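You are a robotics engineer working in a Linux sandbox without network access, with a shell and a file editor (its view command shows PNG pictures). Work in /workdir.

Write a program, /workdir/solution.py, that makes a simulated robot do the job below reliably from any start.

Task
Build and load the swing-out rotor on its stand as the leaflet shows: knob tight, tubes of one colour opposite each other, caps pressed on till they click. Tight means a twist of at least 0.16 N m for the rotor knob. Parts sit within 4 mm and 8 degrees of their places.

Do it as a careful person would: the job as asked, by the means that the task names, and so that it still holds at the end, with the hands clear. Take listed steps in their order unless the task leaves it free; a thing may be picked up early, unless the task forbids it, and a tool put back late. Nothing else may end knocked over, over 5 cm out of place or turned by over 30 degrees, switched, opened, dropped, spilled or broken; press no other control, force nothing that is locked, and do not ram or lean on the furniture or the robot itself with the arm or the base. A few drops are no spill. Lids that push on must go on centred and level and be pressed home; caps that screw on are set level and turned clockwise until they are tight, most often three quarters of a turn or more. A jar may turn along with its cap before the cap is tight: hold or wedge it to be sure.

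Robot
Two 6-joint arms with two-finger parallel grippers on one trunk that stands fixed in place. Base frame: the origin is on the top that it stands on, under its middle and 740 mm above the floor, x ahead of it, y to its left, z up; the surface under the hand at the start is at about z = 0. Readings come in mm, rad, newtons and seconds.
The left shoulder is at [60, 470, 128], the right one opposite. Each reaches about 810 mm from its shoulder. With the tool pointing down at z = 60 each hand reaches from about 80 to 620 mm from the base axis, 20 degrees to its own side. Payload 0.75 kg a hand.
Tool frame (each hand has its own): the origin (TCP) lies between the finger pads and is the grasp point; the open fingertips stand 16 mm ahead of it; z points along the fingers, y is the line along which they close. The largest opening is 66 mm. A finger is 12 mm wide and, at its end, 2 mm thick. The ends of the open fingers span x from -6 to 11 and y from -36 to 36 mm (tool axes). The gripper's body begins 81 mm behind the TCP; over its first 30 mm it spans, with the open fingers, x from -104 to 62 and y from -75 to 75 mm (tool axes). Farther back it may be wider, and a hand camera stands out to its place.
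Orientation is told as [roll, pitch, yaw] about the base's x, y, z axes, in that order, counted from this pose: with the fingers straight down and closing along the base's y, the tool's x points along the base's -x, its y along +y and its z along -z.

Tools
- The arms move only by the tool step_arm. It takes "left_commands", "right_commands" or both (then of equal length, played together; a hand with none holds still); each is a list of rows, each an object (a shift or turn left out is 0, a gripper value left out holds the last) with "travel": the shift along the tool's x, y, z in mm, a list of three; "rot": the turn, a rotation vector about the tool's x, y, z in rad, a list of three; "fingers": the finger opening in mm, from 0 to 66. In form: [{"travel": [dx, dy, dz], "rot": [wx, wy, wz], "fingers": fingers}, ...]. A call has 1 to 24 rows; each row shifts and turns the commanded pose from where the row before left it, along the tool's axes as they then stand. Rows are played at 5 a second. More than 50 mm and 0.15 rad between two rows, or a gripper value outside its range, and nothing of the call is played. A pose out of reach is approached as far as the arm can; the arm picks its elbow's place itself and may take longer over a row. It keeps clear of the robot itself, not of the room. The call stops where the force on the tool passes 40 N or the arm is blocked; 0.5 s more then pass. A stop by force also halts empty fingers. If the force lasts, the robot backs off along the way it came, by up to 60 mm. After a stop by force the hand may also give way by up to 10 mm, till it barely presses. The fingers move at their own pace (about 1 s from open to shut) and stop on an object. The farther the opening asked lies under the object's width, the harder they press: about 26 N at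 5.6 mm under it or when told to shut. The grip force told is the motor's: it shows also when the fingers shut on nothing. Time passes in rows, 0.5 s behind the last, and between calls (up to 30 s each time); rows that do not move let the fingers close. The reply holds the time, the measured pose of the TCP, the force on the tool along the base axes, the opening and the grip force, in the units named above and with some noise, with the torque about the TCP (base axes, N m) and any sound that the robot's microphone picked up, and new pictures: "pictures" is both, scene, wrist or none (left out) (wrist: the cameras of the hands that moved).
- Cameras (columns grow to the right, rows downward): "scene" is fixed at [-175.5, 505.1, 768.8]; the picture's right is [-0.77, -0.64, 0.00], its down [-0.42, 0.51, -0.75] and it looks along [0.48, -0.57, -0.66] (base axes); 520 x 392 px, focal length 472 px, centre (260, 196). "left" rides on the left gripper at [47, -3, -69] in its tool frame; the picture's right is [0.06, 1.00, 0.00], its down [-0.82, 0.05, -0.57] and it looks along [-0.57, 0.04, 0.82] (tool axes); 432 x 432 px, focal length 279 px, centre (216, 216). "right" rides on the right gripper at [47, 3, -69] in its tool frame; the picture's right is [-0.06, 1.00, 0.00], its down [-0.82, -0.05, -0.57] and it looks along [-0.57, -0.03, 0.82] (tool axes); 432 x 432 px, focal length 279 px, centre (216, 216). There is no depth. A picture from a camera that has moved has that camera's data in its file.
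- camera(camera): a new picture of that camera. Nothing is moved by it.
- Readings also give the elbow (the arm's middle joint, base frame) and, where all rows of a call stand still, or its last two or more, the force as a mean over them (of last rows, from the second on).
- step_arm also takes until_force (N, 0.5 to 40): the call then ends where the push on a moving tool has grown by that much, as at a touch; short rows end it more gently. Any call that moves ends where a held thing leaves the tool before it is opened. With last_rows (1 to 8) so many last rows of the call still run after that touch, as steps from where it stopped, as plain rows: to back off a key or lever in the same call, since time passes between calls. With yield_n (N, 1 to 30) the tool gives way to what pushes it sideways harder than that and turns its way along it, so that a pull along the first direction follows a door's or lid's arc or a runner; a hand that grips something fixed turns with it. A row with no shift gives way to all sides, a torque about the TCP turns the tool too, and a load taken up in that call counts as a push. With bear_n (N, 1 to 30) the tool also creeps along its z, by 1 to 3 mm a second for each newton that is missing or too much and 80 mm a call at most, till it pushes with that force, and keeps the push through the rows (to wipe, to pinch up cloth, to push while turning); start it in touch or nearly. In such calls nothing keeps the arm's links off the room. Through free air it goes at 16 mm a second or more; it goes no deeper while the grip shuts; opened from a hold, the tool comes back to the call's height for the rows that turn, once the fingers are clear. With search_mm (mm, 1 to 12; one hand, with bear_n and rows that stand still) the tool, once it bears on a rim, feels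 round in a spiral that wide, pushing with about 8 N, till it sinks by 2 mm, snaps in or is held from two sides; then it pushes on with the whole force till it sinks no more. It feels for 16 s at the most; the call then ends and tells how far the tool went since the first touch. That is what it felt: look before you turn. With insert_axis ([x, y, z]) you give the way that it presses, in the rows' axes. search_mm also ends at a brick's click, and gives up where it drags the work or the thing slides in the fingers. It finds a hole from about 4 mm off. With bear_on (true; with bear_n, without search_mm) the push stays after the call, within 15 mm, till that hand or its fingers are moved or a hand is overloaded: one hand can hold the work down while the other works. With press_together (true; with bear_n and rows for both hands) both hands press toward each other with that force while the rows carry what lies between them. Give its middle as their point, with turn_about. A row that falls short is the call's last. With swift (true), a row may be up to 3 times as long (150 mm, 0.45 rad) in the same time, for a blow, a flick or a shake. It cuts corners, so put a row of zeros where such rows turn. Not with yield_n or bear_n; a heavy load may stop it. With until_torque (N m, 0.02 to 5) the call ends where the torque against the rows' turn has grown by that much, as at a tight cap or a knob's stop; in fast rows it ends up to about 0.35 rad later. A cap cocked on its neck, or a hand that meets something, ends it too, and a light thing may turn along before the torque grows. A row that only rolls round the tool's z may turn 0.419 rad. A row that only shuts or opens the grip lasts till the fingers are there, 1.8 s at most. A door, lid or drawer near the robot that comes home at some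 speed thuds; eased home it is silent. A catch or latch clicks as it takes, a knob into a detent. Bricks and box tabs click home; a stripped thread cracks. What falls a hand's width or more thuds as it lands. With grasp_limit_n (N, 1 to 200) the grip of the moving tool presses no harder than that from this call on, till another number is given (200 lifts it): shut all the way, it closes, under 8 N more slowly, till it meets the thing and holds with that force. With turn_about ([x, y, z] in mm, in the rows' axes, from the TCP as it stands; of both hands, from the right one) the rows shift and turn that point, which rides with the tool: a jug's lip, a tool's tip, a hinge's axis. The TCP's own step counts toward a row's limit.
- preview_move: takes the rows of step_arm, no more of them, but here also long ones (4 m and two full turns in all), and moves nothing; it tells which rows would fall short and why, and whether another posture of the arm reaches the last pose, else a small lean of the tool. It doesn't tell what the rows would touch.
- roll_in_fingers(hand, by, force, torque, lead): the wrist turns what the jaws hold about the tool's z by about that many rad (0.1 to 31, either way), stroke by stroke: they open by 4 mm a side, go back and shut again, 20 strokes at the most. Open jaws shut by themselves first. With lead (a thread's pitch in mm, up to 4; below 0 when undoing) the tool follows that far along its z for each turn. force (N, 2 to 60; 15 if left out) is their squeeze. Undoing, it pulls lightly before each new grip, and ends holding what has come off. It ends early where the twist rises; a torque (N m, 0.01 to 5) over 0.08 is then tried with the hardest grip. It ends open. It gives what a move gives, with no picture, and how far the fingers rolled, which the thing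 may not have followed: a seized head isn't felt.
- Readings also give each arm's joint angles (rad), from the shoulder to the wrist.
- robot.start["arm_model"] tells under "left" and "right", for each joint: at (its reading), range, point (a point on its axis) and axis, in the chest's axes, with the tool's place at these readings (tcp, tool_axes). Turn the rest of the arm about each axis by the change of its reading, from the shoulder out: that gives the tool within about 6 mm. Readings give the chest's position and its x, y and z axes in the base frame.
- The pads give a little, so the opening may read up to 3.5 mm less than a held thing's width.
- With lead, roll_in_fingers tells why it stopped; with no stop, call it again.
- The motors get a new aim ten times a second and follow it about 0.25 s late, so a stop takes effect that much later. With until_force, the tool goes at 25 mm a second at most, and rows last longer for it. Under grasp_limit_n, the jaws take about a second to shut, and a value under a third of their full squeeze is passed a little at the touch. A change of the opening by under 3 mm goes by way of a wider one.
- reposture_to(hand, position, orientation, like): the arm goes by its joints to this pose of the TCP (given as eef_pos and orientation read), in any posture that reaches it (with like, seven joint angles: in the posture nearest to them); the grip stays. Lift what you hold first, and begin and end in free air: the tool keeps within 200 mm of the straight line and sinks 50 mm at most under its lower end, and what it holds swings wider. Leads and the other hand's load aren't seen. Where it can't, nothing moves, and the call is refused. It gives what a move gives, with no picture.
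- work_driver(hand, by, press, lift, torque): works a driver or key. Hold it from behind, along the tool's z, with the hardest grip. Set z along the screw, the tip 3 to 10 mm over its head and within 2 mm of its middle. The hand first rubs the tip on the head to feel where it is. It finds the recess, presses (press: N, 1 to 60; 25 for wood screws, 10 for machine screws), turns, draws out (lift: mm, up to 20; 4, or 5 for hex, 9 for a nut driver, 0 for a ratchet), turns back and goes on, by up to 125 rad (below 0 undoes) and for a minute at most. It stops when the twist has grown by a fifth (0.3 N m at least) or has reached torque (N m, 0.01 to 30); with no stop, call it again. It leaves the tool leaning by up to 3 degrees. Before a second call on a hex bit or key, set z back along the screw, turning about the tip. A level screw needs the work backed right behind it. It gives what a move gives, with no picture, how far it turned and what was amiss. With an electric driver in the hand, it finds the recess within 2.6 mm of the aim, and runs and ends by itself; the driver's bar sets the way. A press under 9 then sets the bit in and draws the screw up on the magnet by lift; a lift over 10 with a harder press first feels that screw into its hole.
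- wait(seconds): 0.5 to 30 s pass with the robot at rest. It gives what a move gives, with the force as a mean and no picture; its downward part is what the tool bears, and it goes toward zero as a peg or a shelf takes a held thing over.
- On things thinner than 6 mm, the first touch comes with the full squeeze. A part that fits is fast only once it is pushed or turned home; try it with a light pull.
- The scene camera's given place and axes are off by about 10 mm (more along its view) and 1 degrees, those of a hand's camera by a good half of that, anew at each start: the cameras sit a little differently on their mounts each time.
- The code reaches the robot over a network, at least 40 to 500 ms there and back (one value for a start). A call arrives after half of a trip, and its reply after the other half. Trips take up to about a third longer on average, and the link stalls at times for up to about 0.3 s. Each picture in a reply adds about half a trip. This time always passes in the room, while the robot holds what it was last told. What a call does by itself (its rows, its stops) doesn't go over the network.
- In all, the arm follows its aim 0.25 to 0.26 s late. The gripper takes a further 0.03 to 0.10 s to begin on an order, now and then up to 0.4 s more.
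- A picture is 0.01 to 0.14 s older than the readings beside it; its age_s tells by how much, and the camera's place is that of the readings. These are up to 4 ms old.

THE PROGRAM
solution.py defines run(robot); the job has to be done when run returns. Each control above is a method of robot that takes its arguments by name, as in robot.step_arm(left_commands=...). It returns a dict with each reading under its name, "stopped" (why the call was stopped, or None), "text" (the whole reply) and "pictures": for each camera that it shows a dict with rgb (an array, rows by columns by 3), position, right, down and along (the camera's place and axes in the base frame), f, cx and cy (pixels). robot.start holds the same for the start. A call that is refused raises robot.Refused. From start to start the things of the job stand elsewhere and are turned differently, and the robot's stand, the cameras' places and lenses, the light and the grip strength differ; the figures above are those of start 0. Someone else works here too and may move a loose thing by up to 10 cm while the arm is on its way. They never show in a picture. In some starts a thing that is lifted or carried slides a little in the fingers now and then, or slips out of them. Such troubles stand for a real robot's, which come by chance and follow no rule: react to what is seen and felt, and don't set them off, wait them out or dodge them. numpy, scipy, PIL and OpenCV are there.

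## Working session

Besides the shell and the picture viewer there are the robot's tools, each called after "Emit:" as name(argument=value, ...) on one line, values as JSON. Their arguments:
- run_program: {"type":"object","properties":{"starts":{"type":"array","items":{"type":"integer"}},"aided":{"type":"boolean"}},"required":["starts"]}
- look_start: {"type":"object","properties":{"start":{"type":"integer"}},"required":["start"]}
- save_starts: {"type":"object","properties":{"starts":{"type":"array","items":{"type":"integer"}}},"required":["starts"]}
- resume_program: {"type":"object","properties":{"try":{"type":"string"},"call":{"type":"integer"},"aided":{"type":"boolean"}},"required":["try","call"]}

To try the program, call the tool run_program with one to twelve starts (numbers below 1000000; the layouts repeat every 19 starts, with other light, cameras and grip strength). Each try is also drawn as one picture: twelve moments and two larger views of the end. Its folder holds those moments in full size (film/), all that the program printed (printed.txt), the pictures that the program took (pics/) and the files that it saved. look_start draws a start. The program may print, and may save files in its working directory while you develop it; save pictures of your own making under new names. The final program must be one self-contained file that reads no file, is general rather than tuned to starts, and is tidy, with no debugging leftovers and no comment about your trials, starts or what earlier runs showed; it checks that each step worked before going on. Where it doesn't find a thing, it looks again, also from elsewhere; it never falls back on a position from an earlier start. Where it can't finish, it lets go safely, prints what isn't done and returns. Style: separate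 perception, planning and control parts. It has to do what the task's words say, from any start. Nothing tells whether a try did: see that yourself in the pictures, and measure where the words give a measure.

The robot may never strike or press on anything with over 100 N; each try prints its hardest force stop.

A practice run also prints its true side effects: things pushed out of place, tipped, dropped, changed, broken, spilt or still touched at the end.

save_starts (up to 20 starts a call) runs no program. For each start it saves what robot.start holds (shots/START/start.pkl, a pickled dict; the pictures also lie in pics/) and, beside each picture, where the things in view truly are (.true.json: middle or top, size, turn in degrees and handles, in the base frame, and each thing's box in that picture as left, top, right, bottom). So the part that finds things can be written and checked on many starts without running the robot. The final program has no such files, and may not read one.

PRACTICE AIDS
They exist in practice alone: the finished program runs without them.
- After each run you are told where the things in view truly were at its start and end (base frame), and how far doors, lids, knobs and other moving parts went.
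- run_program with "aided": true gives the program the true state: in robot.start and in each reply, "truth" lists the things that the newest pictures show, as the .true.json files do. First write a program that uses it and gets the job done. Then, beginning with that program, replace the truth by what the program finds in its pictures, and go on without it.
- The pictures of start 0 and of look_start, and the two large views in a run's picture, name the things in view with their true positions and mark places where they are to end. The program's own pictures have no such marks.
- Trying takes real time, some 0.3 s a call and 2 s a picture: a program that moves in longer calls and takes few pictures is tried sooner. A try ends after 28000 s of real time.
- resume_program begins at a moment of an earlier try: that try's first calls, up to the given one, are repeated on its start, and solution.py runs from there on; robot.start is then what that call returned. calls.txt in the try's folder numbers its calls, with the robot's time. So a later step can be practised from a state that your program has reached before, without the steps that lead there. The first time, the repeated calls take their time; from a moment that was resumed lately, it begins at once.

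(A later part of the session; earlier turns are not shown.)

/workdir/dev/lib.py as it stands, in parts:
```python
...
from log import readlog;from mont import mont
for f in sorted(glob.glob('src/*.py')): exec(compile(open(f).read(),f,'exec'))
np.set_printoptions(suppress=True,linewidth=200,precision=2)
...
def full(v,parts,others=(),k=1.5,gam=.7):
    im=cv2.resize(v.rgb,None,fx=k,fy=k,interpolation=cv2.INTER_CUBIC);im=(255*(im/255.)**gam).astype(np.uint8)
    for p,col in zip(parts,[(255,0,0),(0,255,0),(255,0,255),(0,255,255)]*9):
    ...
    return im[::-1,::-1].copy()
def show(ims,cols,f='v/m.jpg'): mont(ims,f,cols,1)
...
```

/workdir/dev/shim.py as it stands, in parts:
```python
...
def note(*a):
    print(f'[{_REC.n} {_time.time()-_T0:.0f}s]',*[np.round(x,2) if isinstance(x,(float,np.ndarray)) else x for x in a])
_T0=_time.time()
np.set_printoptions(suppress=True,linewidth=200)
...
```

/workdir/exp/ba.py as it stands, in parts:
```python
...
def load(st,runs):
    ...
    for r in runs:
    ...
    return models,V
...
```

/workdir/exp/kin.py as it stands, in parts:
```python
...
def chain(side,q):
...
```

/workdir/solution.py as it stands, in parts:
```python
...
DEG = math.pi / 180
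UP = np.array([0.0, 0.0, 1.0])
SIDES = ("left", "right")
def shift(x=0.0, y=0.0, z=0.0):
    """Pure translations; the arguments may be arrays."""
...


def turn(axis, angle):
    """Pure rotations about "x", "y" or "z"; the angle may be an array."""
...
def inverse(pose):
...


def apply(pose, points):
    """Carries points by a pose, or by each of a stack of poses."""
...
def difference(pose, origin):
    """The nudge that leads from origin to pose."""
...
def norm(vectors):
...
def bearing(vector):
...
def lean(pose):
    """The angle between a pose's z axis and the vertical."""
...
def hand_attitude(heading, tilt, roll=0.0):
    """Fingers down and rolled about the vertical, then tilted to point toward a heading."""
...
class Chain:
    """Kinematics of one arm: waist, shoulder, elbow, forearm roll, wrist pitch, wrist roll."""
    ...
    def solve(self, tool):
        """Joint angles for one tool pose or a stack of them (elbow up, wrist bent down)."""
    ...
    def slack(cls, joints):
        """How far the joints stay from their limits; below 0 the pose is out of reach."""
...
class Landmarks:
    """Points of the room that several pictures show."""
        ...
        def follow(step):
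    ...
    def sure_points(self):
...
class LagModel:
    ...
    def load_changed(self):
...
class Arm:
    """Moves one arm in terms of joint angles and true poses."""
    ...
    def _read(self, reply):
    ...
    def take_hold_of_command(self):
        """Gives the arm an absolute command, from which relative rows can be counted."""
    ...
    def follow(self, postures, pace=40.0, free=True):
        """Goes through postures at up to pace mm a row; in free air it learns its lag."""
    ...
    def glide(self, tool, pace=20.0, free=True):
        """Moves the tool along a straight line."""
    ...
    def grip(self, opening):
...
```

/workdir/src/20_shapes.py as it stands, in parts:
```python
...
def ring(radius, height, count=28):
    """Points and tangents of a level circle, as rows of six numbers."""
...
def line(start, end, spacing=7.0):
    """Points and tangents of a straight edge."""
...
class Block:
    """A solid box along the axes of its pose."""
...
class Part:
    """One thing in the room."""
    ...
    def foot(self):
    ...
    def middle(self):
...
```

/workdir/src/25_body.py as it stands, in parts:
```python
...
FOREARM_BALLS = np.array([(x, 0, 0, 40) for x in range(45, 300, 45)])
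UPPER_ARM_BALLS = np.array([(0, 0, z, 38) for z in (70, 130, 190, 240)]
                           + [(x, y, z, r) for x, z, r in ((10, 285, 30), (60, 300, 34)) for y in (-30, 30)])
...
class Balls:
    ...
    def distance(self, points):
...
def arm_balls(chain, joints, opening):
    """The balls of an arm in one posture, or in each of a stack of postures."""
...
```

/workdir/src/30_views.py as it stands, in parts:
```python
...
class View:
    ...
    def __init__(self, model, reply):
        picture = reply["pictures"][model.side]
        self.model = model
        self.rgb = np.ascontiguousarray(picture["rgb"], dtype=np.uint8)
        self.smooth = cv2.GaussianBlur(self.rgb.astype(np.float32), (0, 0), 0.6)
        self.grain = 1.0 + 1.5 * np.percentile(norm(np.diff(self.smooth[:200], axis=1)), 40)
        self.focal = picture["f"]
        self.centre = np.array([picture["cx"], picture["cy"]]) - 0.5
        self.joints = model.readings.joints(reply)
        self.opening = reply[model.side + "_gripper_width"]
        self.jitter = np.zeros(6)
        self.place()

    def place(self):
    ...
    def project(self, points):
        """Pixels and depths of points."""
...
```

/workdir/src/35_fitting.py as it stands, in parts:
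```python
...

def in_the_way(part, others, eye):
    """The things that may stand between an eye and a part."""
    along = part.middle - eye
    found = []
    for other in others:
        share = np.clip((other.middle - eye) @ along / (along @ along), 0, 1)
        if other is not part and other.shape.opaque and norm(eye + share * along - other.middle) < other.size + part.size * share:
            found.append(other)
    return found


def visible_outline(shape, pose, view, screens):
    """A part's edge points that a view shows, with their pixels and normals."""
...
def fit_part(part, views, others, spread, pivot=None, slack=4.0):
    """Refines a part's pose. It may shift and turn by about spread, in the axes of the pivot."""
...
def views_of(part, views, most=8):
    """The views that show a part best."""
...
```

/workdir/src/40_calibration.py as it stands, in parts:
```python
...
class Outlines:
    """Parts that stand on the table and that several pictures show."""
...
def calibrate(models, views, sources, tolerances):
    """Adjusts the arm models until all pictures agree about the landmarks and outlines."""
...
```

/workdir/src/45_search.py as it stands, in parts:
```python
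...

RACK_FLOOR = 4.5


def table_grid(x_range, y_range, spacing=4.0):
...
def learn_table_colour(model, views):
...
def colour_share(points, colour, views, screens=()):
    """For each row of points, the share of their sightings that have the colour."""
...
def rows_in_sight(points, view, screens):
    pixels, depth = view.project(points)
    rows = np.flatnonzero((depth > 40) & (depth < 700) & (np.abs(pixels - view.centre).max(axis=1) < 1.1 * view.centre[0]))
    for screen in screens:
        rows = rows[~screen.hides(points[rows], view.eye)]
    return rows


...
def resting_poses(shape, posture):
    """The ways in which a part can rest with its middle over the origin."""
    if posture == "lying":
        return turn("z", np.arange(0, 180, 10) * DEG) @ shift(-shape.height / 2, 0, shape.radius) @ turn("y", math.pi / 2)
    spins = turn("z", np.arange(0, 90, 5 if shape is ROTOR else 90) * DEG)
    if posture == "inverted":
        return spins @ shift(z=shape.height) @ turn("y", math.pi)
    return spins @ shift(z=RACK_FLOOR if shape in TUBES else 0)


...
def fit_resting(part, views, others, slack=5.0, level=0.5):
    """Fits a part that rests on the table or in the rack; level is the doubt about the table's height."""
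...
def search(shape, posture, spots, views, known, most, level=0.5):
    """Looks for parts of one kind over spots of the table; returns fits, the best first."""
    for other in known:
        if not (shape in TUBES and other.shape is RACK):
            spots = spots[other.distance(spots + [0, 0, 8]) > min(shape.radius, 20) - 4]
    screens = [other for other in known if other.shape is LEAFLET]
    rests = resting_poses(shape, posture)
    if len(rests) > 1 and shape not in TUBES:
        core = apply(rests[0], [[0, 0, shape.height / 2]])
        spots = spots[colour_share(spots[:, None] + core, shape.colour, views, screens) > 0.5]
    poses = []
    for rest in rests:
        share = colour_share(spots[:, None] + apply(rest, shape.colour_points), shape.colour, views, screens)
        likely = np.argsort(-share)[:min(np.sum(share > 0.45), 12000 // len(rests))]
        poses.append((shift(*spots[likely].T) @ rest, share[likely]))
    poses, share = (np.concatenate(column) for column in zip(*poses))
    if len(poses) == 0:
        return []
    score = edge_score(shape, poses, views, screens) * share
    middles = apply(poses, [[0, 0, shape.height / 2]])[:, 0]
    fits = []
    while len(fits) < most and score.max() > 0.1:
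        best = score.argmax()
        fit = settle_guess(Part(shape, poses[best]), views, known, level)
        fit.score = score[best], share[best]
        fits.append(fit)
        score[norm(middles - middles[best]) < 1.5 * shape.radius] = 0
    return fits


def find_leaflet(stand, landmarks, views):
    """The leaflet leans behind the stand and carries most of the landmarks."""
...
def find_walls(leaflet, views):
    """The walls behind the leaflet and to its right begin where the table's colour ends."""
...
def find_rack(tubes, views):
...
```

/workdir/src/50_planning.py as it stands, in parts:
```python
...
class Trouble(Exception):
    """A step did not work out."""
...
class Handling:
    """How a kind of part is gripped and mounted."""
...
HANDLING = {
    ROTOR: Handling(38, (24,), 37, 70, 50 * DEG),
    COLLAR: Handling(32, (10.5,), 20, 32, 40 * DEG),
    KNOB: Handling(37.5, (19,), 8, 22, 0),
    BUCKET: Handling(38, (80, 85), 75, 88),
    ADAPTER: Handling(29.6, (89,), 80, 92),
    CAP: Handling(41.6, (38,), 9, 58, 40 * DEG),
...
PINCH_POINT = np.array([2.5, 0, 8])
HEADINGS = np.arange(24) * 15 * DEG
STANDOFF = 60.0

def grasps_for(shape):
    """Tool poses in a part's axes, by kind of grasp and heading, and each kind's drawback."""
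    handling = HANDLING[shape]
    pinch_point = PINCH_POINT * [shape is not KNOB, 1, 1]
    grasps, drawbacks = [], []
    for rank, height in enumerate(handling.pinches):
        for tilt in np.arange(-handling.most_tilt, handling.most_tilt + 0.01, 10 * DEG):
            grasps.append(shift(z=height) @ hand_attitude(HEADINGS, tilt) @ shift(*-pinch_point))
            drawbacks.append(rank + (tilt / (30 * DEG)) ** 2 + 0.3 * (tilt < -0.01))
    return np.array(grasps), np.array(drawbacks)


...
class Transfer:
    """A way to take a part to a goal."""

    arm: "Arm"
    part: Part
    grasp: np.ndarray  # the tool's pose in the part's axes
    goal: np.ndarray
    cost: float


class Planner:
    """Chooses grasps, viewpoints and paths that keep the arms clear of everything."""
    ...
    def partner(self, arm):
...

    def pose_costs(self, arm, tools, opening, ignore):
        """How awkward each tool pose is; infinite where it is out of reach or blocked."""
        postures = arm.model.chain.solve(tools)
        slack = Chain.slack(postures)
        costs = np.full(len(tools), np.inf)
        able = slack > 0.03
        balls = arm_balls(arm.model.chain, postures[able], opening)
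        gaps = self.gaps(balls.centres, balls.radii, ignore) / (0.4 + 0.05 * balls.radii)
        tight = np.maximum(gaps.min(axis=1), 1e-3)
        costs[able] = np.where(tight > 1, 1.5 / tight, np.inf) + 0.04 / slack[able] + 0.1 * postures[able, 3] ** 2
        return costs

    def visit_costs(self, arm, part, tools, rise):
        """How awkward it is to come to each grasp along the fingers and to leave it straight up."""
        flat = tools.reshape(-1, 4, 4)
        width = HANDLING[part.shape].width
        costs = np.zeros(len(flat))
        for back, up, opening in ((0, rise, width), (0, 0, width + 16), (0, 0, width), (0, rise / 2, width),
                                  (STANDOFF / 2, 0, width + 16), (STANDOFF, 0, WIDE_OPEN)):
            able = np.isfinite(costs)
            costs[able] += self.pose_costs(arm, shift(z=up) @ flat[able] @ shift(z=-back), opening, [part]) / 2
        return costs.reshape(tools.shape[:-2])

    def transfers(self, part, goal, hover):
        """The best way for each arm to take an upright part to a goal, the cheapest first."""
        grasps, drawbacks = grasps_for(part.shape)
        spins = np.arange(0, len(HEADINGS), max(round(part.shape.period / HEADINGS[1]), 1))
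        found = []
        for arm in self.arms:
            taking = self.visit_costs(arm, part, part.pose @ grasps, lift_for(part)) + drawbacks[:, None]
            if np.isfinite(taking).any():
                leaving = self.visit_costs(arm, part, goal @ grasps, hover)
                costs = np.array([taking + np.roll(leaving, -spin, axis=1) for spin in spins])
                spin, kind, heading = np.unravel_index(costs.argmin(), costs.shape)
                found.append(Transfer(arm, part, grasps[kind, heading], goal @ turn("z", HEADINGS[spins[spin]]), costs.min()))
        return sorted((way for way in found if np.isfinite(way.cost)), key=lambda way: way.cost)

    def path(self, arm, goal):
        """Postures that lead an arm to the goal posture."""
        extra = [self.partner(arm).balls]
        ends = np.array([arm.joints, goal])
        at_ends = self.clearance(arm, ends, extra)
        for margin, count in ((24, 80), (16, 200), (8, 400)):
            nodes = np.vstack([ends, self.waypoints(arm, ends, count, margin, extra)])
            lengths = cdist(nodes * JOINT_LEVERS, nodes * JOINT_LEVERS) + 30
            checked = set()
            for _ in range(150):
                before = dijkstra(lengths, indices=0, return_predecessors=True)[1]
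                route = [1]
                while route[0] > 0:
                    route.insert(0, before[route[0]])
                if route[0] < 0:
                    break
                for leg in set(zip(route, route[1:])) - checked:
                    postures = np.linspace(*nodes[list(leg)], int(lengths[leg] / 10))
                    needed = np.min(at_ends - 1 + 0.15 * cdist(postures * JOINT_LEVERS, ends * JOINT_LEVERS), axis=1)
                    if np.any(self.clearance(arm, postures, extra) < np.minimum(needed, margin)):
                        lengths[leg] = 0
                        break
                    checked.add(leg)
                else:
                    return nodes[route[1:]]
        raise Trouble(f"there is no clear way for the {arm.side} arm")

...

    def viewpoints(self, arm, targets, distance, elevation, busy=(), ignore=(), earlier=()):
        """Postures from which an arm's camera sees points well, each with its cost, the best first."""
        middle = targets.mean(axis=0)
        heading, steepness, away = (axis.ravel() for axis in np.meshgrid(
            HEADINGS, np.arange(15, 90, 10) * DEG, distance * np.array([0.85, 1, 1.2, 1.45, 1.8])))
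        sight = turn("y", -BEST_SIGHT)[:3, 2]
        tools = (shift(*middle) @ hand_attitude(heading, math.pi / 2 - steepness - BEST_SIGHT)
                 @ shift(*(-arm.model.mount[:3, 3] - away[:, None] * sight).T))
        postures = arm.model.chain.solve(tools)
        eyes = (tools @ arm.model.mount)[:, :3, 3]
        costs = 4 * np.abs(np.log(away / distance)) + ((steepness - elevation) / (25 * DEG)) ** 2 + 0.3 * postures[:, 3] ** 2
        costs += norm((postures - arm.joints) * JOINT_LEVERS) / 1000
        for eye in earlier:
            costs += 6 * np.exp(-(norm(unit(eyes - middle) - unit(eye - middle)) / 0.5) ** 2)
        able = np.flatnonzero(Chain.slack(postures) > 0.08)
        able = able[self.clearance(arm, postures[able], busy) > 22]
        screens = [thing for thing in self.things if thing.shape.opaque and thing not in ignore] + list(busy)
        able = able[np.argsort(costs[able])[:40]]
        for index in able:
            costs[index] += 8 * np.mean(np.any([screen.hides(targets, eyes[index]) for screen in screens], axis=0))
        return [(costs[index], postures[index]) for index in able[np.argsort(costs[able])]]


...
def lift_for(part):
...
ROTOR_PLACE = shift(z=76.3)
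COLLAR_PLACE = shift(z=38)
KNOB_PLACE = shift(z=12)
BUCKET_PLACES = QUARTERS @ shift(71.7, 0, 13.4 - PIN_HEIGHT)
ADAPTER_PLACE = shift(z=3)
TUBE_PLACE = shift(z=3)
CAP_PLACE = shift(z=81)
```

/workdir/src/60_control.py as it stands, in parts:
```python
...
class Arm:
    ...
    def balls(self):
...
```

```bash
cd /workdir; sed -i 's/for z in (70, 130, 190, 240)/for z in (160, 200, 240)/' src/25_body.py; export OMP_NUM_THREADS=1; (python /tmp/a.py 0 & python /tmp/a.py 1; wait) | sort -n | sed 's/--,--,--,--/XX/g'
```

```text
 0 S[351. -90.] y1 w352,-494 near:buknca ro l30 co r0 |bu r0,r0,r0,r0 |ad r0,r-10,r0,r0 |re l40,l20,l30,l50 l40,l20,l30,l50 |ca r10,r10,r0,r0 13s
 1 S[344. -88.] y0 w340,-496 near:adbu ro l30 co r-10 kn r0 |bu r20,l10,r20,r20 |ad r0,r-10,r0,r0 |re l40,l20,l30,r40 r30,l20,l30,r30 |ca r10,r10,r0,r0 14s
 2 S[394. -90.] y0 w351,-496 near:adbucokn ro l30 |bu r10,r10,r0,r0 |ad r-20,r-20,r-20,r-20 |re l50,l30,l30,l60 r40,l30,l30,r40 |ca r10,r10,r0,r0 13s
 3 S[ 396. -143.] y-1 w335,-490 near:adadbu ro r30 co r0 kn r0 |bu r10,r10,r10,r10 |ad r0,r0,r0,r0 |re r30,r30,r30,r30 r20,r20,r20,r20 |ca r10,r10,r0,r0 13s
 4 S[ 297. -143.] y-1 w351,-495 near:adbuca ro r20 co r0 kn r0 |bu r0,r0,r0,r0 XX |ad r0,r0,r0,r0 |re r20,r20,r20,r20 r10,r10,r10,r10 |ca r0,r0,r0,r0 12s
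 5 S[347. -91.] y1 w344,-494 near:bu ro l30 co r-20 kn r0 |bu r0,r10,r0,r0 |ad r0,r-10,r0,r0 |re r30,l20,l30,r30 r20,r20,r20,r20 |ca r-20,r-20,r-20,r-20 14s
 6 S[ 398. -140.] y-0 w332,-487 near:bubuca ro r40 co r0 kn r0 |bu r0,r0,r0,r0 |ad r0,r0,r0,r0 |re r30,r30,r30,r30 r20,r20,r20,r20 |ca r10,r10,r0,r0 12s
 7 S[339. -90.] y1 w347,-495 near:adbuco ro l30 kn -- |bu r0,r10,r0,r0 |ad r0,r-10,r0,r0 |re l40,l20,l30,l-60 l40,l20,l30,l-60 |ca r0,r10,r0,r0 12s
 8 S[299. -88.] y0 w343,-492 near:bucoca ro r10 kn -- |bu r0,r0,r0,r0 |ad r0,r0,r0,r0 |re l40,l20,l30,r40 r30,l20,l30,r30 |ca r0,r10,r0,r0 14s
 9 S[ 400. -142.] y-0 w332,-489 near:bukn ro r30 co r0 |bu r0,r0,r0,r0 |ad r0,r0,r0,r0 |re r20,r20,r20,r20 r10,r10,r10,r10 |ca r10,r10,r0,r0 15s
10 S[394. -89.] y-0 w348,-494 near:bubuco ro l30 kn r0 |bu r10,r10,r0,r0 |ad r-10,r-10,r0,r0 |re l50,l30,l30,-- r40,l30,l30,r40 |ca r10,r10,r0,r0 12s
11 S[ 393. -137.] y0 w349,-496 near:bubu ro l40 co r0 kn r0 |bu r10,r10,r0,r0 |ad r0,r0,r0,r0 |re r40,l40,r40,r40 r30,r30,r30,r30 |ca r0,r0,r0,r0 13s
12 S[ 399. -136.] y1 w338,-490 near:buknca ro l40 co r30 |bu r0,r0,r0,r0 |ad r-10,r0,r0,r0 |re r40,l40,l40,r40 r30,r30,r30,r30 |ca r-10,r-10,r-10,r-10 14s
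13 S[ 397. -190.] y0 w347,-496 near:bucokn ro r20 |bu r0,r0,r0,r0 |ad r0,r0,r0,r0 |re r20,r20,r20,r20 r10,r10,r10,r10 |ca r0,r0,r0,r0 16s
14 S[347. -88.] y0 w351,-497 near:adadadcoknca ro l30 |bu r0,r0,r0,r0 |ad r0,r-10,r0,r0 |re r30,l20,l30,r30 r30,l20,l30,r30 |ca r10,r10,r0,r0 13s
15 S[ 399. -138.] y-1 w363,-500 near:bubu ro l40 co r0 kn r0 |bu r0,r0,r0,r0 |ad r0,r0,r0,r0 |re r40,l40,r40,r40 r30,r30,r30,r30 |ca r10,r10,r0,r0 14s
16 S[ 399. -143.] y-0 w343,-492 near:adadknca ro l40 co r0 |bu r0,r0,r0,r0 |ad r-10,r0,r0,r0 |re r-60,l40,l50,r-60 r40,l40,r40,r40 |ca r10,r10,r0,r0 13s
17 S[401. -91.] y-0 w342,-493 near:kn ro l30 co r0 |bu r10,r10,r0,r0 |ad r-10,r-20,r0,r0 |re l50,l30,l30,l60 r40,l30,l30,r40 |ca r10,r10,r0,r0 15s
18 S[348. -88.] y0 w337,-491 near:adbubu ro l30 co r10 kn -- |bu r-10,r-10,r-10,r-10 |ad r0,r-10,r0,r0 |re l50,l20,l30,l-60 r40,l20,l30,r40 |ca r10,r10,r0,r0 11s
```

```bash
cd /workdir; python - <<'E'
import re,glob
def sub(f,*pairs):
    s=open(f).read()
    for a,b in zip(pairs[::2],pairs[1::2]):
        assert a in s,(f,a);s=s.replace(a,b)
    open(f,'w').write(s)
open('dev/ed.py','w').write('''def sub(f,*pairs):
    import glob
    f=glob.glob(f'/workdir/src/{f}*')[0] if f.isdigit() else f
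    s=open(f).read()
    for a,b in zip(pairs[::2],pairs[1::2]):
        assert a in s,(f,a);s=s.replace(a,b)
    open(f,'w').write(s)
def between(f,a,b,new):
    import glob
    f=glob.glob(f'/workdir/src/{f}*')[0] if f.isdigit() else f
    s=open(f).read();i=s.index(a);j=s.index(b,i+1) if b else len(s)
    open(f,'w').write(s[:i]+new+s[j:])
''')
for f in glob.glob('src/*.py')+['dev/lib.py']:
    s=open(f).read();s=re.sub(r'(in_the_way\([\w.]+, ?[\w.]+, ?)(view|v)\.eye\)',r'\1\2)',s);open(f,'w').write(s)
sub('src/35_fitting.py','''def in_the_way(part, others, eye):
    """The things that may stand between an eye and a part."""
    along = part.middle - eye
    found = []
''','''def in_the_way(part, others, view):
    """The things that may stand between a camera and a part."""
    eye, along = view.eye, part.middle - view.eye
    found = list(view.screens)
''')
sub('src/30_views.py','''        self.jitter = np.zeros(6)
''','''        self.jitter = np.zeros(6)
        self.screens = []  # things that blocked the sight at that moment only
''')
sub('src/45_search.py','''        fit.score = score[best], share[best]
        fits.append(fit)
''','''        if fit.support > CONVINCING and fit.evidence > 25:
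            fits.append((fit.support * share[best] * fit.evidence / (fit.evidence + 30), fit))
''','''    while len(fits) < most and score.max() > 0.1:
        best = score.argmax()
''','''    for _ in range(most):
        best = score.argmax()
        if score[best] < 0.08:
            break
''','''    return fits
''','''    return [Part(shape, fit.pose) for _, fit in sorted(fits, key=lambda entry: -entry[0])]
''','returns fits, the best first','returns them, the surest first','''RACK_FLOOR = 4.5
''','''RACK_FLOOR = 4.5
CONVINCING = 0.53  # the support from which a fit counts as a sighting
''','''    for screen in screens:
        rows = rows''','''    for screen in [*screens, *view.screens]:
        rows = rows''')
sub('src/50_planning.py','''    def pose_costs(self, arm, tools, opening, ignore):''','''    def pose_costs(self, arm, tools, opening, part, pose):''',
'''        gaps = self.gaps(balls.centres, balls.radii, ignore) / (0.4 + 0.05 * balls.radii)
        tight = np.maximum(gaps.min(axis=1), 1e-3)
''','''        gaps = self.gaps(balls.centres, balls.radii, [part])
        for solid in part.shape.solids[1:]:
            gaps = np.minimum(gaps, solid.distance(apply(inverse(pose), balls.centres)) - balls.radii)
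        tight = np.maximum(np.min(gaps / (0.4 + 0.05 * balls.radii), axis=1), 1e-3)
''','''    def visit_costs(self, arm, part, tools, rise):''','''    def visit_costs(self, arm, part, pose, grasps, rise):''',
'''        flat = tools.reshape(-1, 4, 4)''','''        tools = pose @ grasps.reshape(-1, 4, 4)''','''np.zeros(len(flat))''','''np.where(np.abs(tools[:, 2, 1]) < 0.15, 0, np.inf)''',
'''flat[able] @ shift(z=-back), opening, [part]) / 2
        return costs.reshape(tools.shape[:-2])''','''tools[able] @ shift(z=-back), opening, part, pose) / 2
        return costs.reshape(grasps.shape[:2])''',
'''def grasps_for(shape):''','''def grasps_for(shape, upending):''','''    for rank, height in enumerate(handling.pinches):
        for tilt in np.arange(-handling.most_tilt, handling.most_tilt + 0.01, 10 * DEG):''','''    for rank, height in enumerate(handling.pinches + (shape.height / 2,) * upending):
        for tilt in np.arange(-most_tilt, most_tilt + 0.01, 10 * DEG):''','def grasps_for(shape, upending):','def grasps_for(shape, most_tilt, upending):')
s=open('src/50_planning.py').read()
a=s.index('    def transfers');b=s.index('    def path')
s=s[:a]+'''    def transfers(self, part, goal, seat=None):
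        """The best way for each arm to take a part to a goal on a seat or on the table."""
        handling = HANDLING[part.shape]
        upending = max(lean(part.pose), lean(goal)) > 0.5
        most_tilt = 140 * DEG if upending else 50 * DEG
        grasps, drawbacks = grasps_for(part.shape, handling.most_tilt if seat else most_tilt, upending and not seat)
        spins = np.arange(0, len(HEADINGS), round(part.shape.period / HEADINGS[1]) if seat and part.shape.period else 1)
        level = turn("z", bearing(part.pose[2]) * upending)
        found = []
        for arm in self.arms:
            taking = self.visit_costs(arm, part, part.pose, level @ grasps, lift_for(part)) + drawbacks[:, None]
            if np.isfinite(taking).any():
                leaving = self.visit_costs(arm, part, goal, grasps, handling.hover if seat else 30)
                costs = np.array([taking + np.roll(leaving, -spin, axis=1) for spin in spins])
                spin, kind, heading = np.unravel_index(costs.argmin(), costs.shape)
                spun_goal = goal @ turn("z", HEADINGS[spins[spin]]) @ inverse(level)
                found.append(Transfer(arm, part, level @ grasps[kind, heading], spun_goal, seat, costs.min()))
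        return [way for way in found if np.isfinite(way.cost)]

    def free_spots(self, part, floor, stand):
        """A few roomy places of the floor that the arms reach well, the best first."""
        room = np.min([thing.distance(floor + [0, 0, 8]) for thing in self.things if thing is not part], axis=0)
        room = np.minimum(room, norm(floor - stand.foot) - ROTOR.radius - 10)
        nearest = min(self.arms, key=lambda arm: norm(arm.model.chain.shoulder[:3, 3] - stand.foot))
        reach = norm((floor - nearest.model.chain.shoulder[:3, 3])[:, :2])
        costs = norm(floor - part.foot) / 200 + (80 / np.maximum(room, 1)) ** 3 + ((reach - 380) / 120) ** 4
        costs[room < part.shape.radius + 22] = np.inf
        spots = []
        while len(spots) < 6 and np.isfinite(costs.min()):
            spots.append(floor[costs.argmin()])
            costs[norm(floor - spots[-1]) < 70] = np.inf
        return spots

'''+s[b:]
s=s.replace('''    goal: np.ndarray
    cost''','''    goal: np.ndarray
    seat: Part  # what the part is mounted on at the goal, or None for the table
    cost''')
open('src/50_planning.py','w').write(s)
E
cat > src/48_scene.py <<'E'
class Scene:
    """What is known of the table."""

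    KINDS = (ADAPTER, BUCKET, ROTOR, *TUBES, COLLAR, KNOB, CAP)

    def __init__(self, models):
        self.models = models
        self.things = [Part(TRUNK, np.eye(4))]
        self.stand = None
        self.spots = table_grid((-70, 720), (-760, 420)).reshape(-1, 3)
        self.floor = self.spots

    def all_of(self, *shapes):
        return [thing for thing in self.things if thing.shape in shapes]

    def loose(self, *shapes):
        return [part for part in self.all_of(*shapes or self.KINDS) if part.seat is None]

    def missing(self):
        return [shape for shape in self.KINDS if len(self.all_of(shape)) < shape.number]

    def learn(self, views):
        """Calibrates the arms and finds the room and the parts in a first round of pictures."""
        landmarks = Landmarks(views)
        calibrate(self.models, views, [landmarks], (20, 10, 5, 3, 2, 1, 1, 0.7, 0.5, 0.5))
        for model in self.models:
            learn_table_colour(model, views)
        stands = search(STAND, "upright", self.spots, views, self.things, 3, level=5)
        if not stands:
            raise Trouble("the stand was not found")
        self.stand = stands[0]
        leaflet = find_leaflet(self.stand, landmarks.sure_points(), views)
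        self.things += [self.stand, leaflet]
        self.spots = self.spots[self.spots[:, 1] < self.stand.foot[1] + 420]
        for shapes, level in ((self.KINDS[:3], 5), (self.KINDS, 0.5)):
            self.find(shapes, views, ["upright"], level)
            standing = self.all_of(STAND, ROTOR, BUCKET, ADAPTER, COLLAR, KNOB)
            calibrate(self.models, views, [landmarks, Outlines(views, standing, self.things)], (3, 2, 1, 0.5, 0.5))
        leaflet.pose = find_leaflet(self.stand, landmarks.sure_points(), views).pose
        self.things += find_walls(leaflet, views)
        for part in self.all_of(CAP, *TUBES):
            part.pose = fit_resting(part, views_of(part, views), self.things).pose
        self.find(self.KINDS, views)
        around = self.spots[::3, None] + ring(25, 0, 6)[:, :3]
        self.floor = self.spots[::3][(colour_share(around, "table", views, [leaflet]) > 0.45) & (self.spots[::3, 0] > 60)]

    def find(self, shapes, views, postures=("upright", "lying", "inverted"), level=0.5):
        """Adds the missing parts that the views show."""
        for posture, shape in itertools.product(postures, shapes):
            wanted = shape.number - len(self.all_of(shape))
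            if wanted and posture in POSTURES.get(shape, ("upright", "lying")):
                self.things += search(shape, posture, self.spots, views, self.things, wanted + 2, level)[:wanted]
        if len(self.all_of(*TUBES)) == 4 and not self.all_of(RACK):
            self.things.append(find_rack(self.all_of(*TUBES), views))


POSTURES = {ROTOR: ("upright",), COLLAR: ("upright", "lying"), KNOB: ("upright", "lying", "inverted"), CAP: ("upright", "lying", "inverted")}


E
cat > src/70_job.py <<'E'
# ======================================================================================
# The job
# ======================================================================================

# Stations high above the table, as x, y, z and the hand's heading, tilt and roll in degrees.
SURVEY = {
    "left": [(330, 260, 270, 0, 0, -30), (370, 200, 240, 0, 0, -90), (330, 190, 270, -45, 5, -110), (380, 130, 260, 0, 0, -175),
             (270, 310, 280, 0, 0, -120), (220, 190, 280, 0, 0, -50), (200, 90, 270, 0, 0, 10), (330, 70, 250, 0, 0, 50),
             (350, 60, 230, -55, 25, 50), (310, 80, 260, 0, -10, -20), (330, 60, 230, -70, 25, 0), (240, 30, 270, -70, 5, -40),
             (280, -60, 240, -65, 30, 100), (260, 100, 220, 0, 25, -30)],
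    "right": [(370, -420, 270, 0, 0, 0), (380, -390, 240, 0, 0, -55), (350, -370, 270, 0, -14, -115), (390, -410, 230, 10, 15, 10),
              (380, -300, 280, 0, -3, 75), (380, -240, 270, 30, 8, 120), (300, -220, 280, 45, -8, 135), (360, -170, 240, 0, 0, 90),
              (330, -190, 270, 45, -12, 0), (350, -170, 220, 90, 22, -80), (330, -160, 270, 0, 0, -40), (280, -110, 270, 60, 0, -160),
              (190, -130, 280, 70, -8, -165), (220, -150, 270, 0, 0, 20), (260, -30, 230, 60, 25, -75), (280, -20, 260, 65, 15, 50),
              (340, -40, 230, 50, 20, -110)],
}
PARKING = {"left": (330, 330, 300, 0, 0, -25), "right": (370, -410, 300, 0, 0, 10)}


def station_pose(x, y, z, *angles):
    return shift(x, y, z) @ hand_attitude(*np.multiply(angles, DEG))


class Job:
    def __init__(self, robot):
        self.robot = robot
        self.arms = [Arm(robot, side) for side in SIDES]
        self.scene = Scene([arm.model for arm in self.arms])
        self.things = self.scene.things
        self.planner = Planner(self.things, self.arms)

    # ---- moving and looking

    def travel(self, arm, joints):
        arm.take_hold_of_command()
        arm.follow(self.planner.path(arm, joints), 30 if arm.load else 45)

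    def travel_to(self, arm, tool):
        joints = arm.model.chain.solve(tool)
        if Chain.slack(joints) < -0.02:
            raise Trouble(f"a pose is out of the {arm.side} arm's reach")
        self.travel(arm, joints)

    def park(self, arm):
        self.travel_to(arm, station_pose(*PARKING[arm.side]))

    def look(self, arm):
        view = arm.look()
        view.screens = [self.planner.partner(arm).balls]
        return view

    def survey(self):
        for arm in self.arms:
            arm.take_hold_of_command()
            self.park(arm)
        views = []
        for arm in self.arms:
            for station in SURVEY[arm.side]:
                self.travel_to(arm, station_pose(*station))
                views.append(self.look(arm))
            self.park(arm)
        self.scene.learn(views)
        note('found', [(p.shape.name, *p.middle.round().astype(int).tolist()) for p in self.things], 'missing', [s.name for s in self.scene.missing()])  #dbg

    def make_way(self, way):
        """Sends the other arm where it is clear of a transfer and sees its end."""
        arm, helper, shape = way.arm, self.planner.partner(way.arm), way.part.shape
        hover = HANDLING[shape].hover if way.seat else 30
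        tools = [shift(z=up) @ pose @ way.grasp @ shift(z=-back) for pose in (way.part.pose, way.goal)
                 for up, back in ((0, 0), (hover, 0), (0, STANDOFF), (hover + 40, 0))]
        busy = [arm.balls] + [arm_balls(arm.model.chain, arm.model.chain.solve(tool), HANDLING[shape].width) for tool in tools]
        targets = apply(way.goal, line((0, 0, hover - 15), (0, 0, hover + 0.7 * shape.height), 8)[:, :3])
        busy.append(Balls(targets[[0, -1]], np.full(2, shape.radius + 10.0)))
        choices = self.planner.viewpoints(helper, targets, 220, 35 * DEG, busy, [way.part, self.scene.stand], [(tools[5] @ arm.model.mount)[:3, 3]], screens=[busy[6]])
        note('helper', helper.side, [round(c, 1) for c, _ in choices[:3]])  #dbg
        if choices:
            self.travel(helper, choices[0][1])
        else:
            self.park(helper)

    # ---- handling

    def take(self, way):
        arm, part = way.arm, way.part
        width = HANDLING[part.shape].width
        note('TAKE', part.shape.name, part.middle, arm.side, 'tilt', round(math.acos(-way.grasp[2, 2]) / DEG), 'cost', way.cost, 'to', way.goal[:3, 3])  #dbg
        self.make_way(way)
        self.travel_to(arm, part.pose @ way.grasp @ shift(z=-STANDOFF))
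        view = self.look(arm)
        fit = fit_resting(part, [view], self.things, 6)
        note(' refit', difference(fit.pose, part.pose) * U6, fit.support, fit.evidence); snap('take', [view], part.shape, fit.pose, self.things)  #dbg
        if fit.support < 0.45:
            raise Trouble(f"the {part.shape.name} is not where it was")
        part.pose = fit.pose
        arm.grip(width + 16)
        arm.glide(part.pose @ way.grasp @ shift(z=-22))
        arm.glide(part.pose @ way.grasp, 10)
        note(' at grasp', difference(arm.tool, part.pose @ way.grasp) * U6)  #dbg
        arm.grip(0)
        note(' closed', arm.opening, arm.reply[arm.side + '_finger_force'], difference(arm.tool, part.pose @ way.grasp) * U6)  #dbg
        if abs(arm.opening - width + 1.5) > 4:
            raise Trouble(f"the fingers missed the {part.shape.name}")
        arm.load, arm.hold = part, inverse(arm.tool) @ part.pose
        arm.lags.load_changed()
        arm.glide(shift(*(lift_for(part) * (part.pose[:3, 2] if lean(part.pose) < 0.2 else UP))) @ arm.tool, 12)

    def observe_load(self, arm, slack=4.0):
        """Measures how the part sits in the fingers."""
        part = arm.load
        views = [self.look(each) for each in self.arms]
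        if arm.opening < HANDLING[part.shape].width - 6:
            raise Trouble(f"the {part.shape.name} slipped out of the fingers")
        part.pose = arm.tool @ arm.hold
        fit = fit_part(part, views, self.things, [2, 0.7, 2, 0.02, 0.1, 0.03], arm.tool @ shift(*PINCH_POINT), slack)
        note('  held', difference(inverse(arm.tool) @ fit.pose, arm.hold) * U6, round(fit.support, 2), fit.evidence, arm.opening); snap('held', views, part.shape, fit.pose, self.things)  #dbg
        part.pose, arm.hold = fit.pose, inverse(arm.tool) @ fit.pose
        return views

    def carry_to(self, arm, pose, pace=10.0, free=True):
        arm.glide(pose @ inverse(arm.hold), pace, free)
        arm.load.pose = arm.tool @ arm.hold
        note('  moved', round(pose[2, 3], 1), difference(arm.load.pose, pose) * U6, 'F', arm.force)  #dbg
        return arm.load.foot - pose[:3, 3]

    def let_go(self, arm):
        arm.grip(HANDLING[arm.load.shape].width + 16)
        arm.load = None
        arm.lags.load_changed()
        arm.glide(arm.tool @ shift(z=-STANDOFF))
        arm.grip(WIDE_OPEN)

    def put_down(self, way):
        arm, part = way.arm, way.part
        self.travel_to(arm, shift(z=30) @ way.goal @ inverse(arm.hold))
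        self.observe_load(arm)
        self.carry_to(arm, shift(z=8) @ way.goal)
        self.carry_to(arm, shift(z=-0.5) @ way.goal, 5, False)
        self.let_go(arm)
        part.pose = way.goal
        views = [self.look(each) for each in self.arms]
        fit = fit_resting(part, views, self.things)
        note(' put', difference(fit.pose, part.pose) * U6, fit.support); snap('put', views, part.shape, fit.pose, self.things)  #dbg
        part.pose = fit.pose

    def insert(self, way):
        arm, part, goal = way.arm, way.part, way.goal
        handling = HANDLING[part.shape]
        self.travel_to(arm, shift(z=handling.hover) @ goal @ inverse(arm.hold))
        self.observe_load(arm)
        for height in STEPS[part.shape]:
            self.carry_to(arm, shift(z=height) @ goal, 8, height > handling.entry)
            self.observe_load(arm, 2)
            note('   off', height, difference(part.pose, shift(z=height) @ goal) * U6)  #dbg
        if part.shape is KNOB:
            for _ in range(3):
                arm._read(self.robot.roll_in_fingers(hand=arm.side, by=20, force=25, torque=0.25, lead=1.5))
                note('rolled', difference(arm.tool @ arm.hold, goal) * U6, arm.joints, arm.reply[arm.side + '_torque'])
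                break
            arm.command_known = False
            arm.take_hold_of_command()
        self.let_go(arm)
        part.pose, part.seat = goal, way.seat
        views = [self.look(each) for each in self.arms]
        fit = fit_part(part, views, self.things, [2, 2, 5, 0.03, 0.03, 0.05], shift(*part.middle), 6)
        note(' MOUNTED', difference(fit.pose, part.pose) * U6, fit.support); snap('done', views, part.shape, fit.pose, self.things)  #dbg
        part.pose = fit.pose

    def set_aside(self, part):
        for spot in self.planner.free_spots(part, self.scene.floor, self.scene.stand):
            ways = self.planner.transfers(part, shift(*spot))
            if ways:
                way = min(ways, key=lambda way: way.cost)
                self.take(way)
                self.put_down(way)
                return
        raise Trouble(f"the {part.shape.name} cannot be reached")

    def clear_stand(self):
        stand = self.scene.stand
        room = [Block((0, -40, 0), (91, 40, 200), stand.pose @ quarter) for quarter in QUARTERS]
        for part in sorted(self.scene.loose(), key=lambda part: -part.middle[2]):
            if min(block.distance(part.middle) for block in room) < part.shape.radius + 14:
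                self.set_aside(part)

    def mount(self, shape, places):
        places = list(places)
        while places:
            ways = [(way, index) for index, (seat, place) in enumerate(places[:1]) for part in self.scene.loose(shape) if lean(part.pose) < 0.3
                    for way in self.planner.transfers(part, seat.pose @ place, seat)]
            if not ways:
                self.set_aside(self.scene.loose(shape)[0])
                continue
            way, index = min(ways, key=lambda entry: entry[0].cost)
            self.take(way)
            self.insert(way)
            del places[index]

    def do(self):
        self.survey()
        self.clear_stand()
        of = self.scene.all_of
        self.mount(ROTOR, [(self.scene.stand, ROTOR_PLACE)])
        self.mount(COLLAR, [(of(ROTOR)[0], COLLAR_PLACE)])
        self.mount(KNOB, [(of(COLLAR)[0], KNOB_PLACE)])
        self.mount(BUCKET, [(of(ROTOR)[0], place) for place in BUCKET_PLACES])
        self.mount(ADAPTER, [(bucket, ADAPTER_PLACE) for bucket in of(BUCKET)])
        adapters = sorted(of(ADAPTER), key=lambda part: abs(part.foot[1] - self.scene.stand.foot[1]))
        self.mount(TUBES[0], [(adapter, TUBE_PLACE) for adapter in adapters[:2]])
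        self.mount(TUBES[1], [(adapter, TUBE_PLACE) for adapter in adapters[2:]])
        self.mount(CAP, [(bucket, CAP_PLACE) for bucket in of(BUCKET)])


STEPS = {ROTOR: (62, 42, 28, 10, 0), COLLAR: (24, 12, 0), KNOB: (12, 3), BUCKET: (80, 66, 15, 0), ADAPTER: (91, 76, 12), CAP: (30, 14, 4, -6, -16),
         TUBES[0]: (100, 70, 3), TUBES[1]: (100, 70, 3)}


def run(robot):
    Job(robot).do()
E
python - <<'E'
exec(open('/workdir/dev/ed.py').read())
sub('50','earlier=()):','earlier=(), screens=()):','thing not in ignore] + list(busy)','thing not in ignore] + list(screens)','Handling(29.6, (89,), 80, 92)','Handling(29.6, (89,), 87, 100)')
sub('/workdir/dev/shim.py','_T0=_time.time()','''U6=np.array([1,1,1,1/DEG,1/DEG,1/DEG])
def snap(tag,views,shape,pose,others,size=256):
    p=Part(shape,pose);R=[];others=[o for o in others if o.shape is not shape or norm(o.middle-p.middle)>15]
    for v in views:
        uv,d=v.project(p.middle);h=min(max(p.size*1.2,45)*v.focal/max(d,20),216);uv=np.clip(uv,h,432-h);k=size/2/h
        A=np.array([[k,0,size/2-k*uv[0]],[0,k,size/2-k*uv[1]]])
        im=cv2.warpAffine(v.rgb,A,(size,size),flags=cv2.INTER_CUBIC);im=(255*(im/255.)**.7).astype(np.uint8)
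        for q in visible_outline(shape,pose,v,in_the_way(p,others,v))[1]: cv2.circle(im,tuple(np.round((A@np.r_[q,1])*16).astype(int).tolist()),12,(255,0,255),-1,cv2.LINE_AA,4)
        im=im[::-1,::-1,::-1].copy();cv2.putText(im,f'{_REC.n} {tag}',(2,size-4),0,.45,(0,255,255),1,cv2.LINE_AA);R.append(im)
    cv2.imwrite(f's{_REC.n:04}_{tag}_{shape.name[:3]}.jpg',np.vstack(R))
_T0=_time.time()''',"np.round(x,2) if isinstance(x,(float,np.ndarray)) else x","' '.join(f'{y:.1f}' for y in x.ravel()).join('()') if isinstance(x,np.ndarray) else f'{x:.2f}' if isinstance(x,float) else str(x).replace('np.float64','')")
E
cat > build.sh <<'E'
#!/bin/bash
cd /workdir
if [ "$1" = final ]; then cat src/*.py | grep -v '#dbg$' > solution.py; else cat src/*.py $1 dev/shim.py > solution.py; fi
python -m py_compile solution.py && wc -l solution.py
E
chmod +x build.sh; ./build.sh
```

```text
1695 solution.py
```

Emit:
run_program(starts=[5,15])

```text
start 5: the program ran to its end; ended at 249 s after 125 calls; force stops 0; side effects: none; picture: runs/009_start5/film.png
truly, at the start (base frame, mm): rotor middle [350.0, 176.0, 19.0], turned 83.0 degrees; brass collar middle [132.0, -323.0, 6.0], turned -74.0 degrees; rotor bucket middle [382.0, -253.0, 45.0], turned -30.0 degrees; tube adapter middle [216.0, -54.0, 50.0], turned 23.0 degrees; red sample tube middle [136.0, 146.0, 65.0], turned -59.0 degrees; rotor bucket middle [196.0, -143.0, 45.0], turned 96.0 degrees; tube adapter middle [615.0, -384.0, 50.0], turned 15.0 degrees; blue sample tube middle [179.0, 74.0, 65.0], turned -59.0 degrees; rotor bucket middle [410.0, -349.0, 45.0], turned -85.0 degrees; tube adapter middle [62.0, -274.0, 50.0], turned 126.0 degrees; red sample tube middle [158.0, 110.0, 65.0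], turned -59.0 degrees; rotor bucket middle [359.0, 3.0, 45.0], turned 105.0 degrees; tube adapter middle [497.0, -363.0, 50.0], turned 98.0 degrees; blue sample tube middle [201.0, 38.0, 65.0], turned -59.0 degrees; rotor knob middle [334.0, -362.0, 14.0], turned -71.0 degrees; bucket cap middle [204.0, -345.0, 28.0], turned -96.0 degrees
truly, at the end (base frame, mm): rotor middle [347.0, -90.0, 95.0], turned -179.0 degrees; brass collar middle [132.0, -323.0, 6.0], turned -74.0 degrees; rotor bucket middle [382.0, -253.0, 45.0], turned -30.0 degrees; tube adapter middle [216.0, -54.0, 50.0], turned 23.0 degrees; red sample tube middle [136.0, 146.0, 65.0], turned -59.0 degrees; rotor bucket middle [196.0, -143.0, 45.0], turned 96.0 degrees; tube adapter middle [615.0, -384.0, 50.0], turned 15.0 degrees; blue sample tube middle [179.0, 74.0, 65.0], turned -59.0 degrees; rotor bucket middle [410.0, -349.0, 45.0], turned -85.0 degrees; tube adapter middle [62.0, -274.0, 50.0], turned 126.0 degrees; rotor bucket middle [71.0, -147.0, 45.0], turned -180.0 degrees; tube adapter middle [497.0, -363.0, 50.0], turned 98.0 degrees; blue sample tube middle [201.0, 38.0, 65.0], turned -59.0 degrees; bucket cap middle [204.0, -345.0, 28.0], turned -96.0 degrees; bucket cap middle [287.0, -225.0, 28.0], turned -50.0 degrees; bucket cap middle [410.0, -483.0, 28.0], turned -130.0 degrees
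:])
    ~~~~~~~~~^^^^^^^^^^^^^^
  File "solution.py", line 1389, in send
    self._step(rows[first:first + self.ROWS_PER_CALL])
    ~~~~~~~~~~^^^^^^^^^^^^^^^^^^^^^^^^^^^^^^^^^^^^^^^^
  File "solution.py", line 1371, in _step
    raise Trouble(f"the {self.side} arm was stopped: {self.reply['stopped'] or 'out of reach'}")
<run_path>.Trouble: the right arm was stopped: out of reach

real 189 cpu 62
.................................................................................................................................................................................................................................................................................................................................................................................................................................................................................................................................................................................................................................................................................................................................................................................................................................................................................................................................................................................................................................................................................................................................................................................................................................................................................................................................................................................................................................................................................................................................................................................................................................................................................................................................................................................................................................................................................................................................................................................................................................................................................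...................................................................................................

start 15: the program ran to its end; ended at 434 s after 186 calls; force stops 0; side effects: none; picture: runs/009_start15/film.png
truly, at the start (base frame, mm): rotor middle [395.0, 153.0, 19.0], turned 3.0 degrees; brass collar middle [165.0, -53.0, 6.0], turned 89.0 degrees; rotor bucket middle [158.0, -159.0, 45.0], turned -147.0 degrees; tube adapter middle [210.0, -268.0, 50.0], turned -31.0 degrees; red sample tube middle [248.0, 174.0, 65.0], turned -87.0 degrees; rotor bucket middle [374.0, -12.0, 45.0], turned -68.0 degrees; tube adapter middle [204.0, -511.0, 50.0], turned -64.0 degrees; blue sample tube middle [252.0, 90.0, 65.0], turned -87.0 degrees; rotor bucket middle [324.0, -117.0, 45.0], turned -157.0 degrees; tube adapter middle [471.0, -307.0, 50.0], turned -119.0 degrees; red sample tube middle [250.0, 132.0, 65.0], turned -87.0 degrees; rotor bucket middle [300.0, -194.0, 45.0], turned -72.0 degrees; tube adapter middle [342.0, -428.0, 50.0], turned -77.0 degrees; blue sample tube middle [254.0, 48.0, 65.0], turned -87.0 degrees; rotor knob middle [287.0, -280.0, 14.0], turned 112.0 degrees; bucket cap middle [253.0, -422.0, 28.0], turned -32.0 degrees
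truly, at the end (base frame, mm): rotor middle [397.0, -140.0, 95.0], turned 90.0 degrees; brass collar middle [397.0, -140.0, 120.0], turned -62.0 degrees; rotor bucket middle [158.0, -159.0, 45.0], turned -147.0 degrees; tube adapter middle [210.0, -268.0, 50.0], turned -31.0 degrees; red sample tube middle [248.0, 174.0, 65.0], turned -87.0 degrees; rotor bucket middle [374.0, -12.0, 45.0], turned -68.0 degrees; tube adapter middle [204.0, -511.0, 50.0], turned -64.0 degrees; blue sample tube middle [252.0, 90.0, 65.0], turned -87.0 degrees; rotor bucket middle [375.0, -331.0, 45.0], turned -41.0 degrees; tube adapter middle [471.0, -307.0, 50.0], turned -119.0 degrees; red sample tube middle [250.0, 132.0, 65.0], turned -87.0 degrees; rotor bucket middle [240.0, -187.0, 45.0], turned -165.0 degrees; tube adapter middle [342.0, -428.0, 50.0], turned -77.0 degrees; blue sample tube middle [254.0, 48.0, 65.0], turned -87.0 degrees; rotor knob middle [397.0, -140.0, 146.0], turned -126.0 degrees; bucket cap middle [253.0, -422.0, 28.0], turned -32.0 degrees
le "solution.py", line 1594, in insert
    self.let_go(arm)
    ~~~~~~~~~~~^^^^^
  File "solution.py", line 1562, in let_go
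    arm.glide(arm.tool @ shift(z=-STANDOFF))
    ~~~~~~~~~^^^^^^^^^^^^^^^^^^^^^^^^^^^^^^^
  File "solution.py", line 1423, in glide
    raise Trouble(f"a pose is out of the {self.side} arm's reach")
<run_path>.Trouble: a pose is out of the right arm's reach

real 266 cpu 56
....................................................................................................................................................................................................................................................................................................................................................................................................................................................................................................................................................................................................................................................................................................................................................................................................................................................................................................................................................................................................................................................................................................................................................................................................................................................................................................................................................................................................................................................................................................................................................................................................................................................................................................................................................................................................................................................................................................................................................................................................................................................................................................................................................................................
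```

```bash
cd /workdir; grep -v '^\.\.\.' runs/009_start5/printed.txt | cut -c1-300 | head -90
```

```text
[69 118s] found [('trunk', 0, 0, 450), ('stand', 347, -91, 67), ('leaflet', 464, -72, 133), ('adapter', 498, -365, 50), ('adapter', 216, -55, 50), ('adapter', 62, -276, 50), ('adapter', 617, -386, 50), ('bucket', 360, 2, 45), ('bucket', 411, -351, 45), ('bucket', 196, -144, 45), ('bucket', 383, -254
[69 118s] TAKE bucket (359.7 2.1 44.8) right tilt 10 cost 1.30 to (70.0 -148.0 0.0)
[69 118s] helper left [(1.5), (2.0), (2.2)]
[72 129s]  refit (-0.1 0.0 -0.3 0.0 -0.0 -0.2) 0.78 96
[75 131s]  at grasp (-0.2 0.8 -0.4 0.1 0.2 -0.2)
[76 131s]  closed 36.30 33.20 (0.1 -0.1 -2.4 -0.2 0.1 -0.1)
[80 138s]   held (-0.1 -0.2 -0.7 -0.0 -0.5 -0.0) 0.72 145 36.30
[81 139s]   moved 8.00 (0.8 1.0 1.7 0.4 0.0 -0.0) F (0.2 0.3 0.9)
[82 140s]   moved -0.50 (0.4 0.8 1.9 0.4 0.0 -0.0) F (1.9 0.1 8.6)
[87 143s]  put (0.4 0.6 0.3 0.0 -0.0 -1.4) 0.68
[87 143s] TAKE rotor (349.8 175.4 19.3) left tilt 30 cost 2.49 to (347.4 -91.0 76.3)
[87 143s] helper right [(1.2), (1.3), (1.3)]
[90 147s]  refit (0.1 0.0 0.4 0.0 0.0 0.0) 0.82 199
[93 149s]  at grasp (0.5 -0.8 0.7 -0.3 -0.0 -0.1)
[94 150s]  closed 38.40 32.70 (0.3 -0.5 0.5 -0.2 -0.0 -0.2)
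[99 159s]   held (0.1 0.5 -0.1 0.1 0.0 0.0) 0.74 290 38.50
[100 161s]   moved 138.30 (1.1 -1.1 2.1 -0.5 -0.1 0.1) F (-1.1 4.4 -3.7)
[102 163s]   held (-0.0 -0.1 0.1 0.1 0.1 0.0) 0.74 297 38.50
[102 163s]    off 62 (1.2 -0.5 1.1 -0.2 0.1 0.1)
[103 164s]   moved 118.30 (-0.0 0.6 2.2 0.2 0.2 0.4) F (4.8 -10.8 -3.8)
[105 166s]   held (0.1 0.0 -0.2 -0.0 0.0 0.0) 0.73 298 38.50
[105 166s]    off 42 (-0.2 0.8 2.3 0.2 0.3 0.5)
[106 168s]   moved 104.30 (-0.4 0.7 0.3 0.2 -0.2 -0.1) F (0.7 -0.6 -3.6)
[108 170s]   held (-0.0 -0.1 0.1 0.1 -0.0 0.1) 0.74 298 38.50
[108 170s]    off 28 (-0.5 0.6 0.2 0.2 -0.2 -0.2)
[109 172s]   moved 86.30 (-0.4 0.5 -3.1 0.3 -0.2 0.1) F (1.0 -1.5 -1.1)
[111 174s]   held (-0.0 -0.0 0.1 0.0 0.0 0.0) 0.76 284 38.50
[111 174s]    off 10 (-0.3 0.4 -3.4 0.3 -0.2 0.1)
[112 175s]   moved 76.30 (0.3 -0.3 0.3 -0.3 -0.3 -0.0) F (-0.4 -2.3 6.4)
[114 177s]   held (-0.0 0.0 0.1 -0.1 0.2 0.0) 0.74 284 38.50
[114 177s]    off 0 (0.4 -0.4 0.2 -0.1 -0.3 0.0)
[119 181s]  MOUNTED (0.6 -0.0 0.2 0.1 0.0 0.0) 0.72
[119 181s] TAKE collar (132.0 -324.7 6.0) right tilt 20 cost 2.42 to (348.0 -91.1 114.4)
[119 182s] helper left [(0.5), (0.6), (0.6)]
[122 186s]  refit (0.3 0.6 0.0 0.0 0.0 0.0) 0.99 42
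  !! 125 step_arm ["right hand out of reach, approached as far as the arm can: row 4 (row 4: the arm would meet the robot's body; short by 3.0 mm and 0.0 rad)"]
Traceback (most recent call last):
  File "solution.py", line 1692, in run
    try: _run(_REC)
         ~~~~^^^^^^
  File "solution.py", line 1651, in run
    Job(robot).do()
    ~~~~~~~~~~~~~^^
  File "solution.py", line 1636, in do
    self.mount(COLLAR, [(of(ROTOR)[0], COLLAR_PLACE)])
    ~~~~~~~~~~^^^^^^^^^^^^^^^^^^^^^^^^^^^^^^^^^^^^^^^^
  File "solution.py", line 1627, in mount
    self.take(way)
    ~~~~~~~~~^^^^^
  File "solution.py", line 1530, in take
    arm.glide(part.pose @ way.grasp, 10)
    ~~~~~~~~~^^^^^^^^^^^^^^^^^^^^^^^^^^^
  File "solution.py", line 1424, in glide
    self.follow(postures, pace, free)
    ~~~~~~~~~~~^^^^^^^^^^^^^^^^^^^^^^
  File "solution.py", line 1412, in follow
    self.send(commands[1:])
    ~~~~~~~~~^^^^^^^^^^^^^^
  File "solution.py", line 1389, in send
    self._step(rows[first:first + self.ROWS_PER_CALL])
    ~~~~~~~~~~^^^^^^^^^^^^^^^^^^^^^^^^^^^^^^^^^^^^^^^^
  File "solution.py", line 1371, in _step
    raise Trouble(f"the {self.side} arm was stopped: {self.reply['stopped'] or 'out of reach'}")
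<run_path>.Trouble: the right arm was stopped: out of reach

real 189 cpu 62
```

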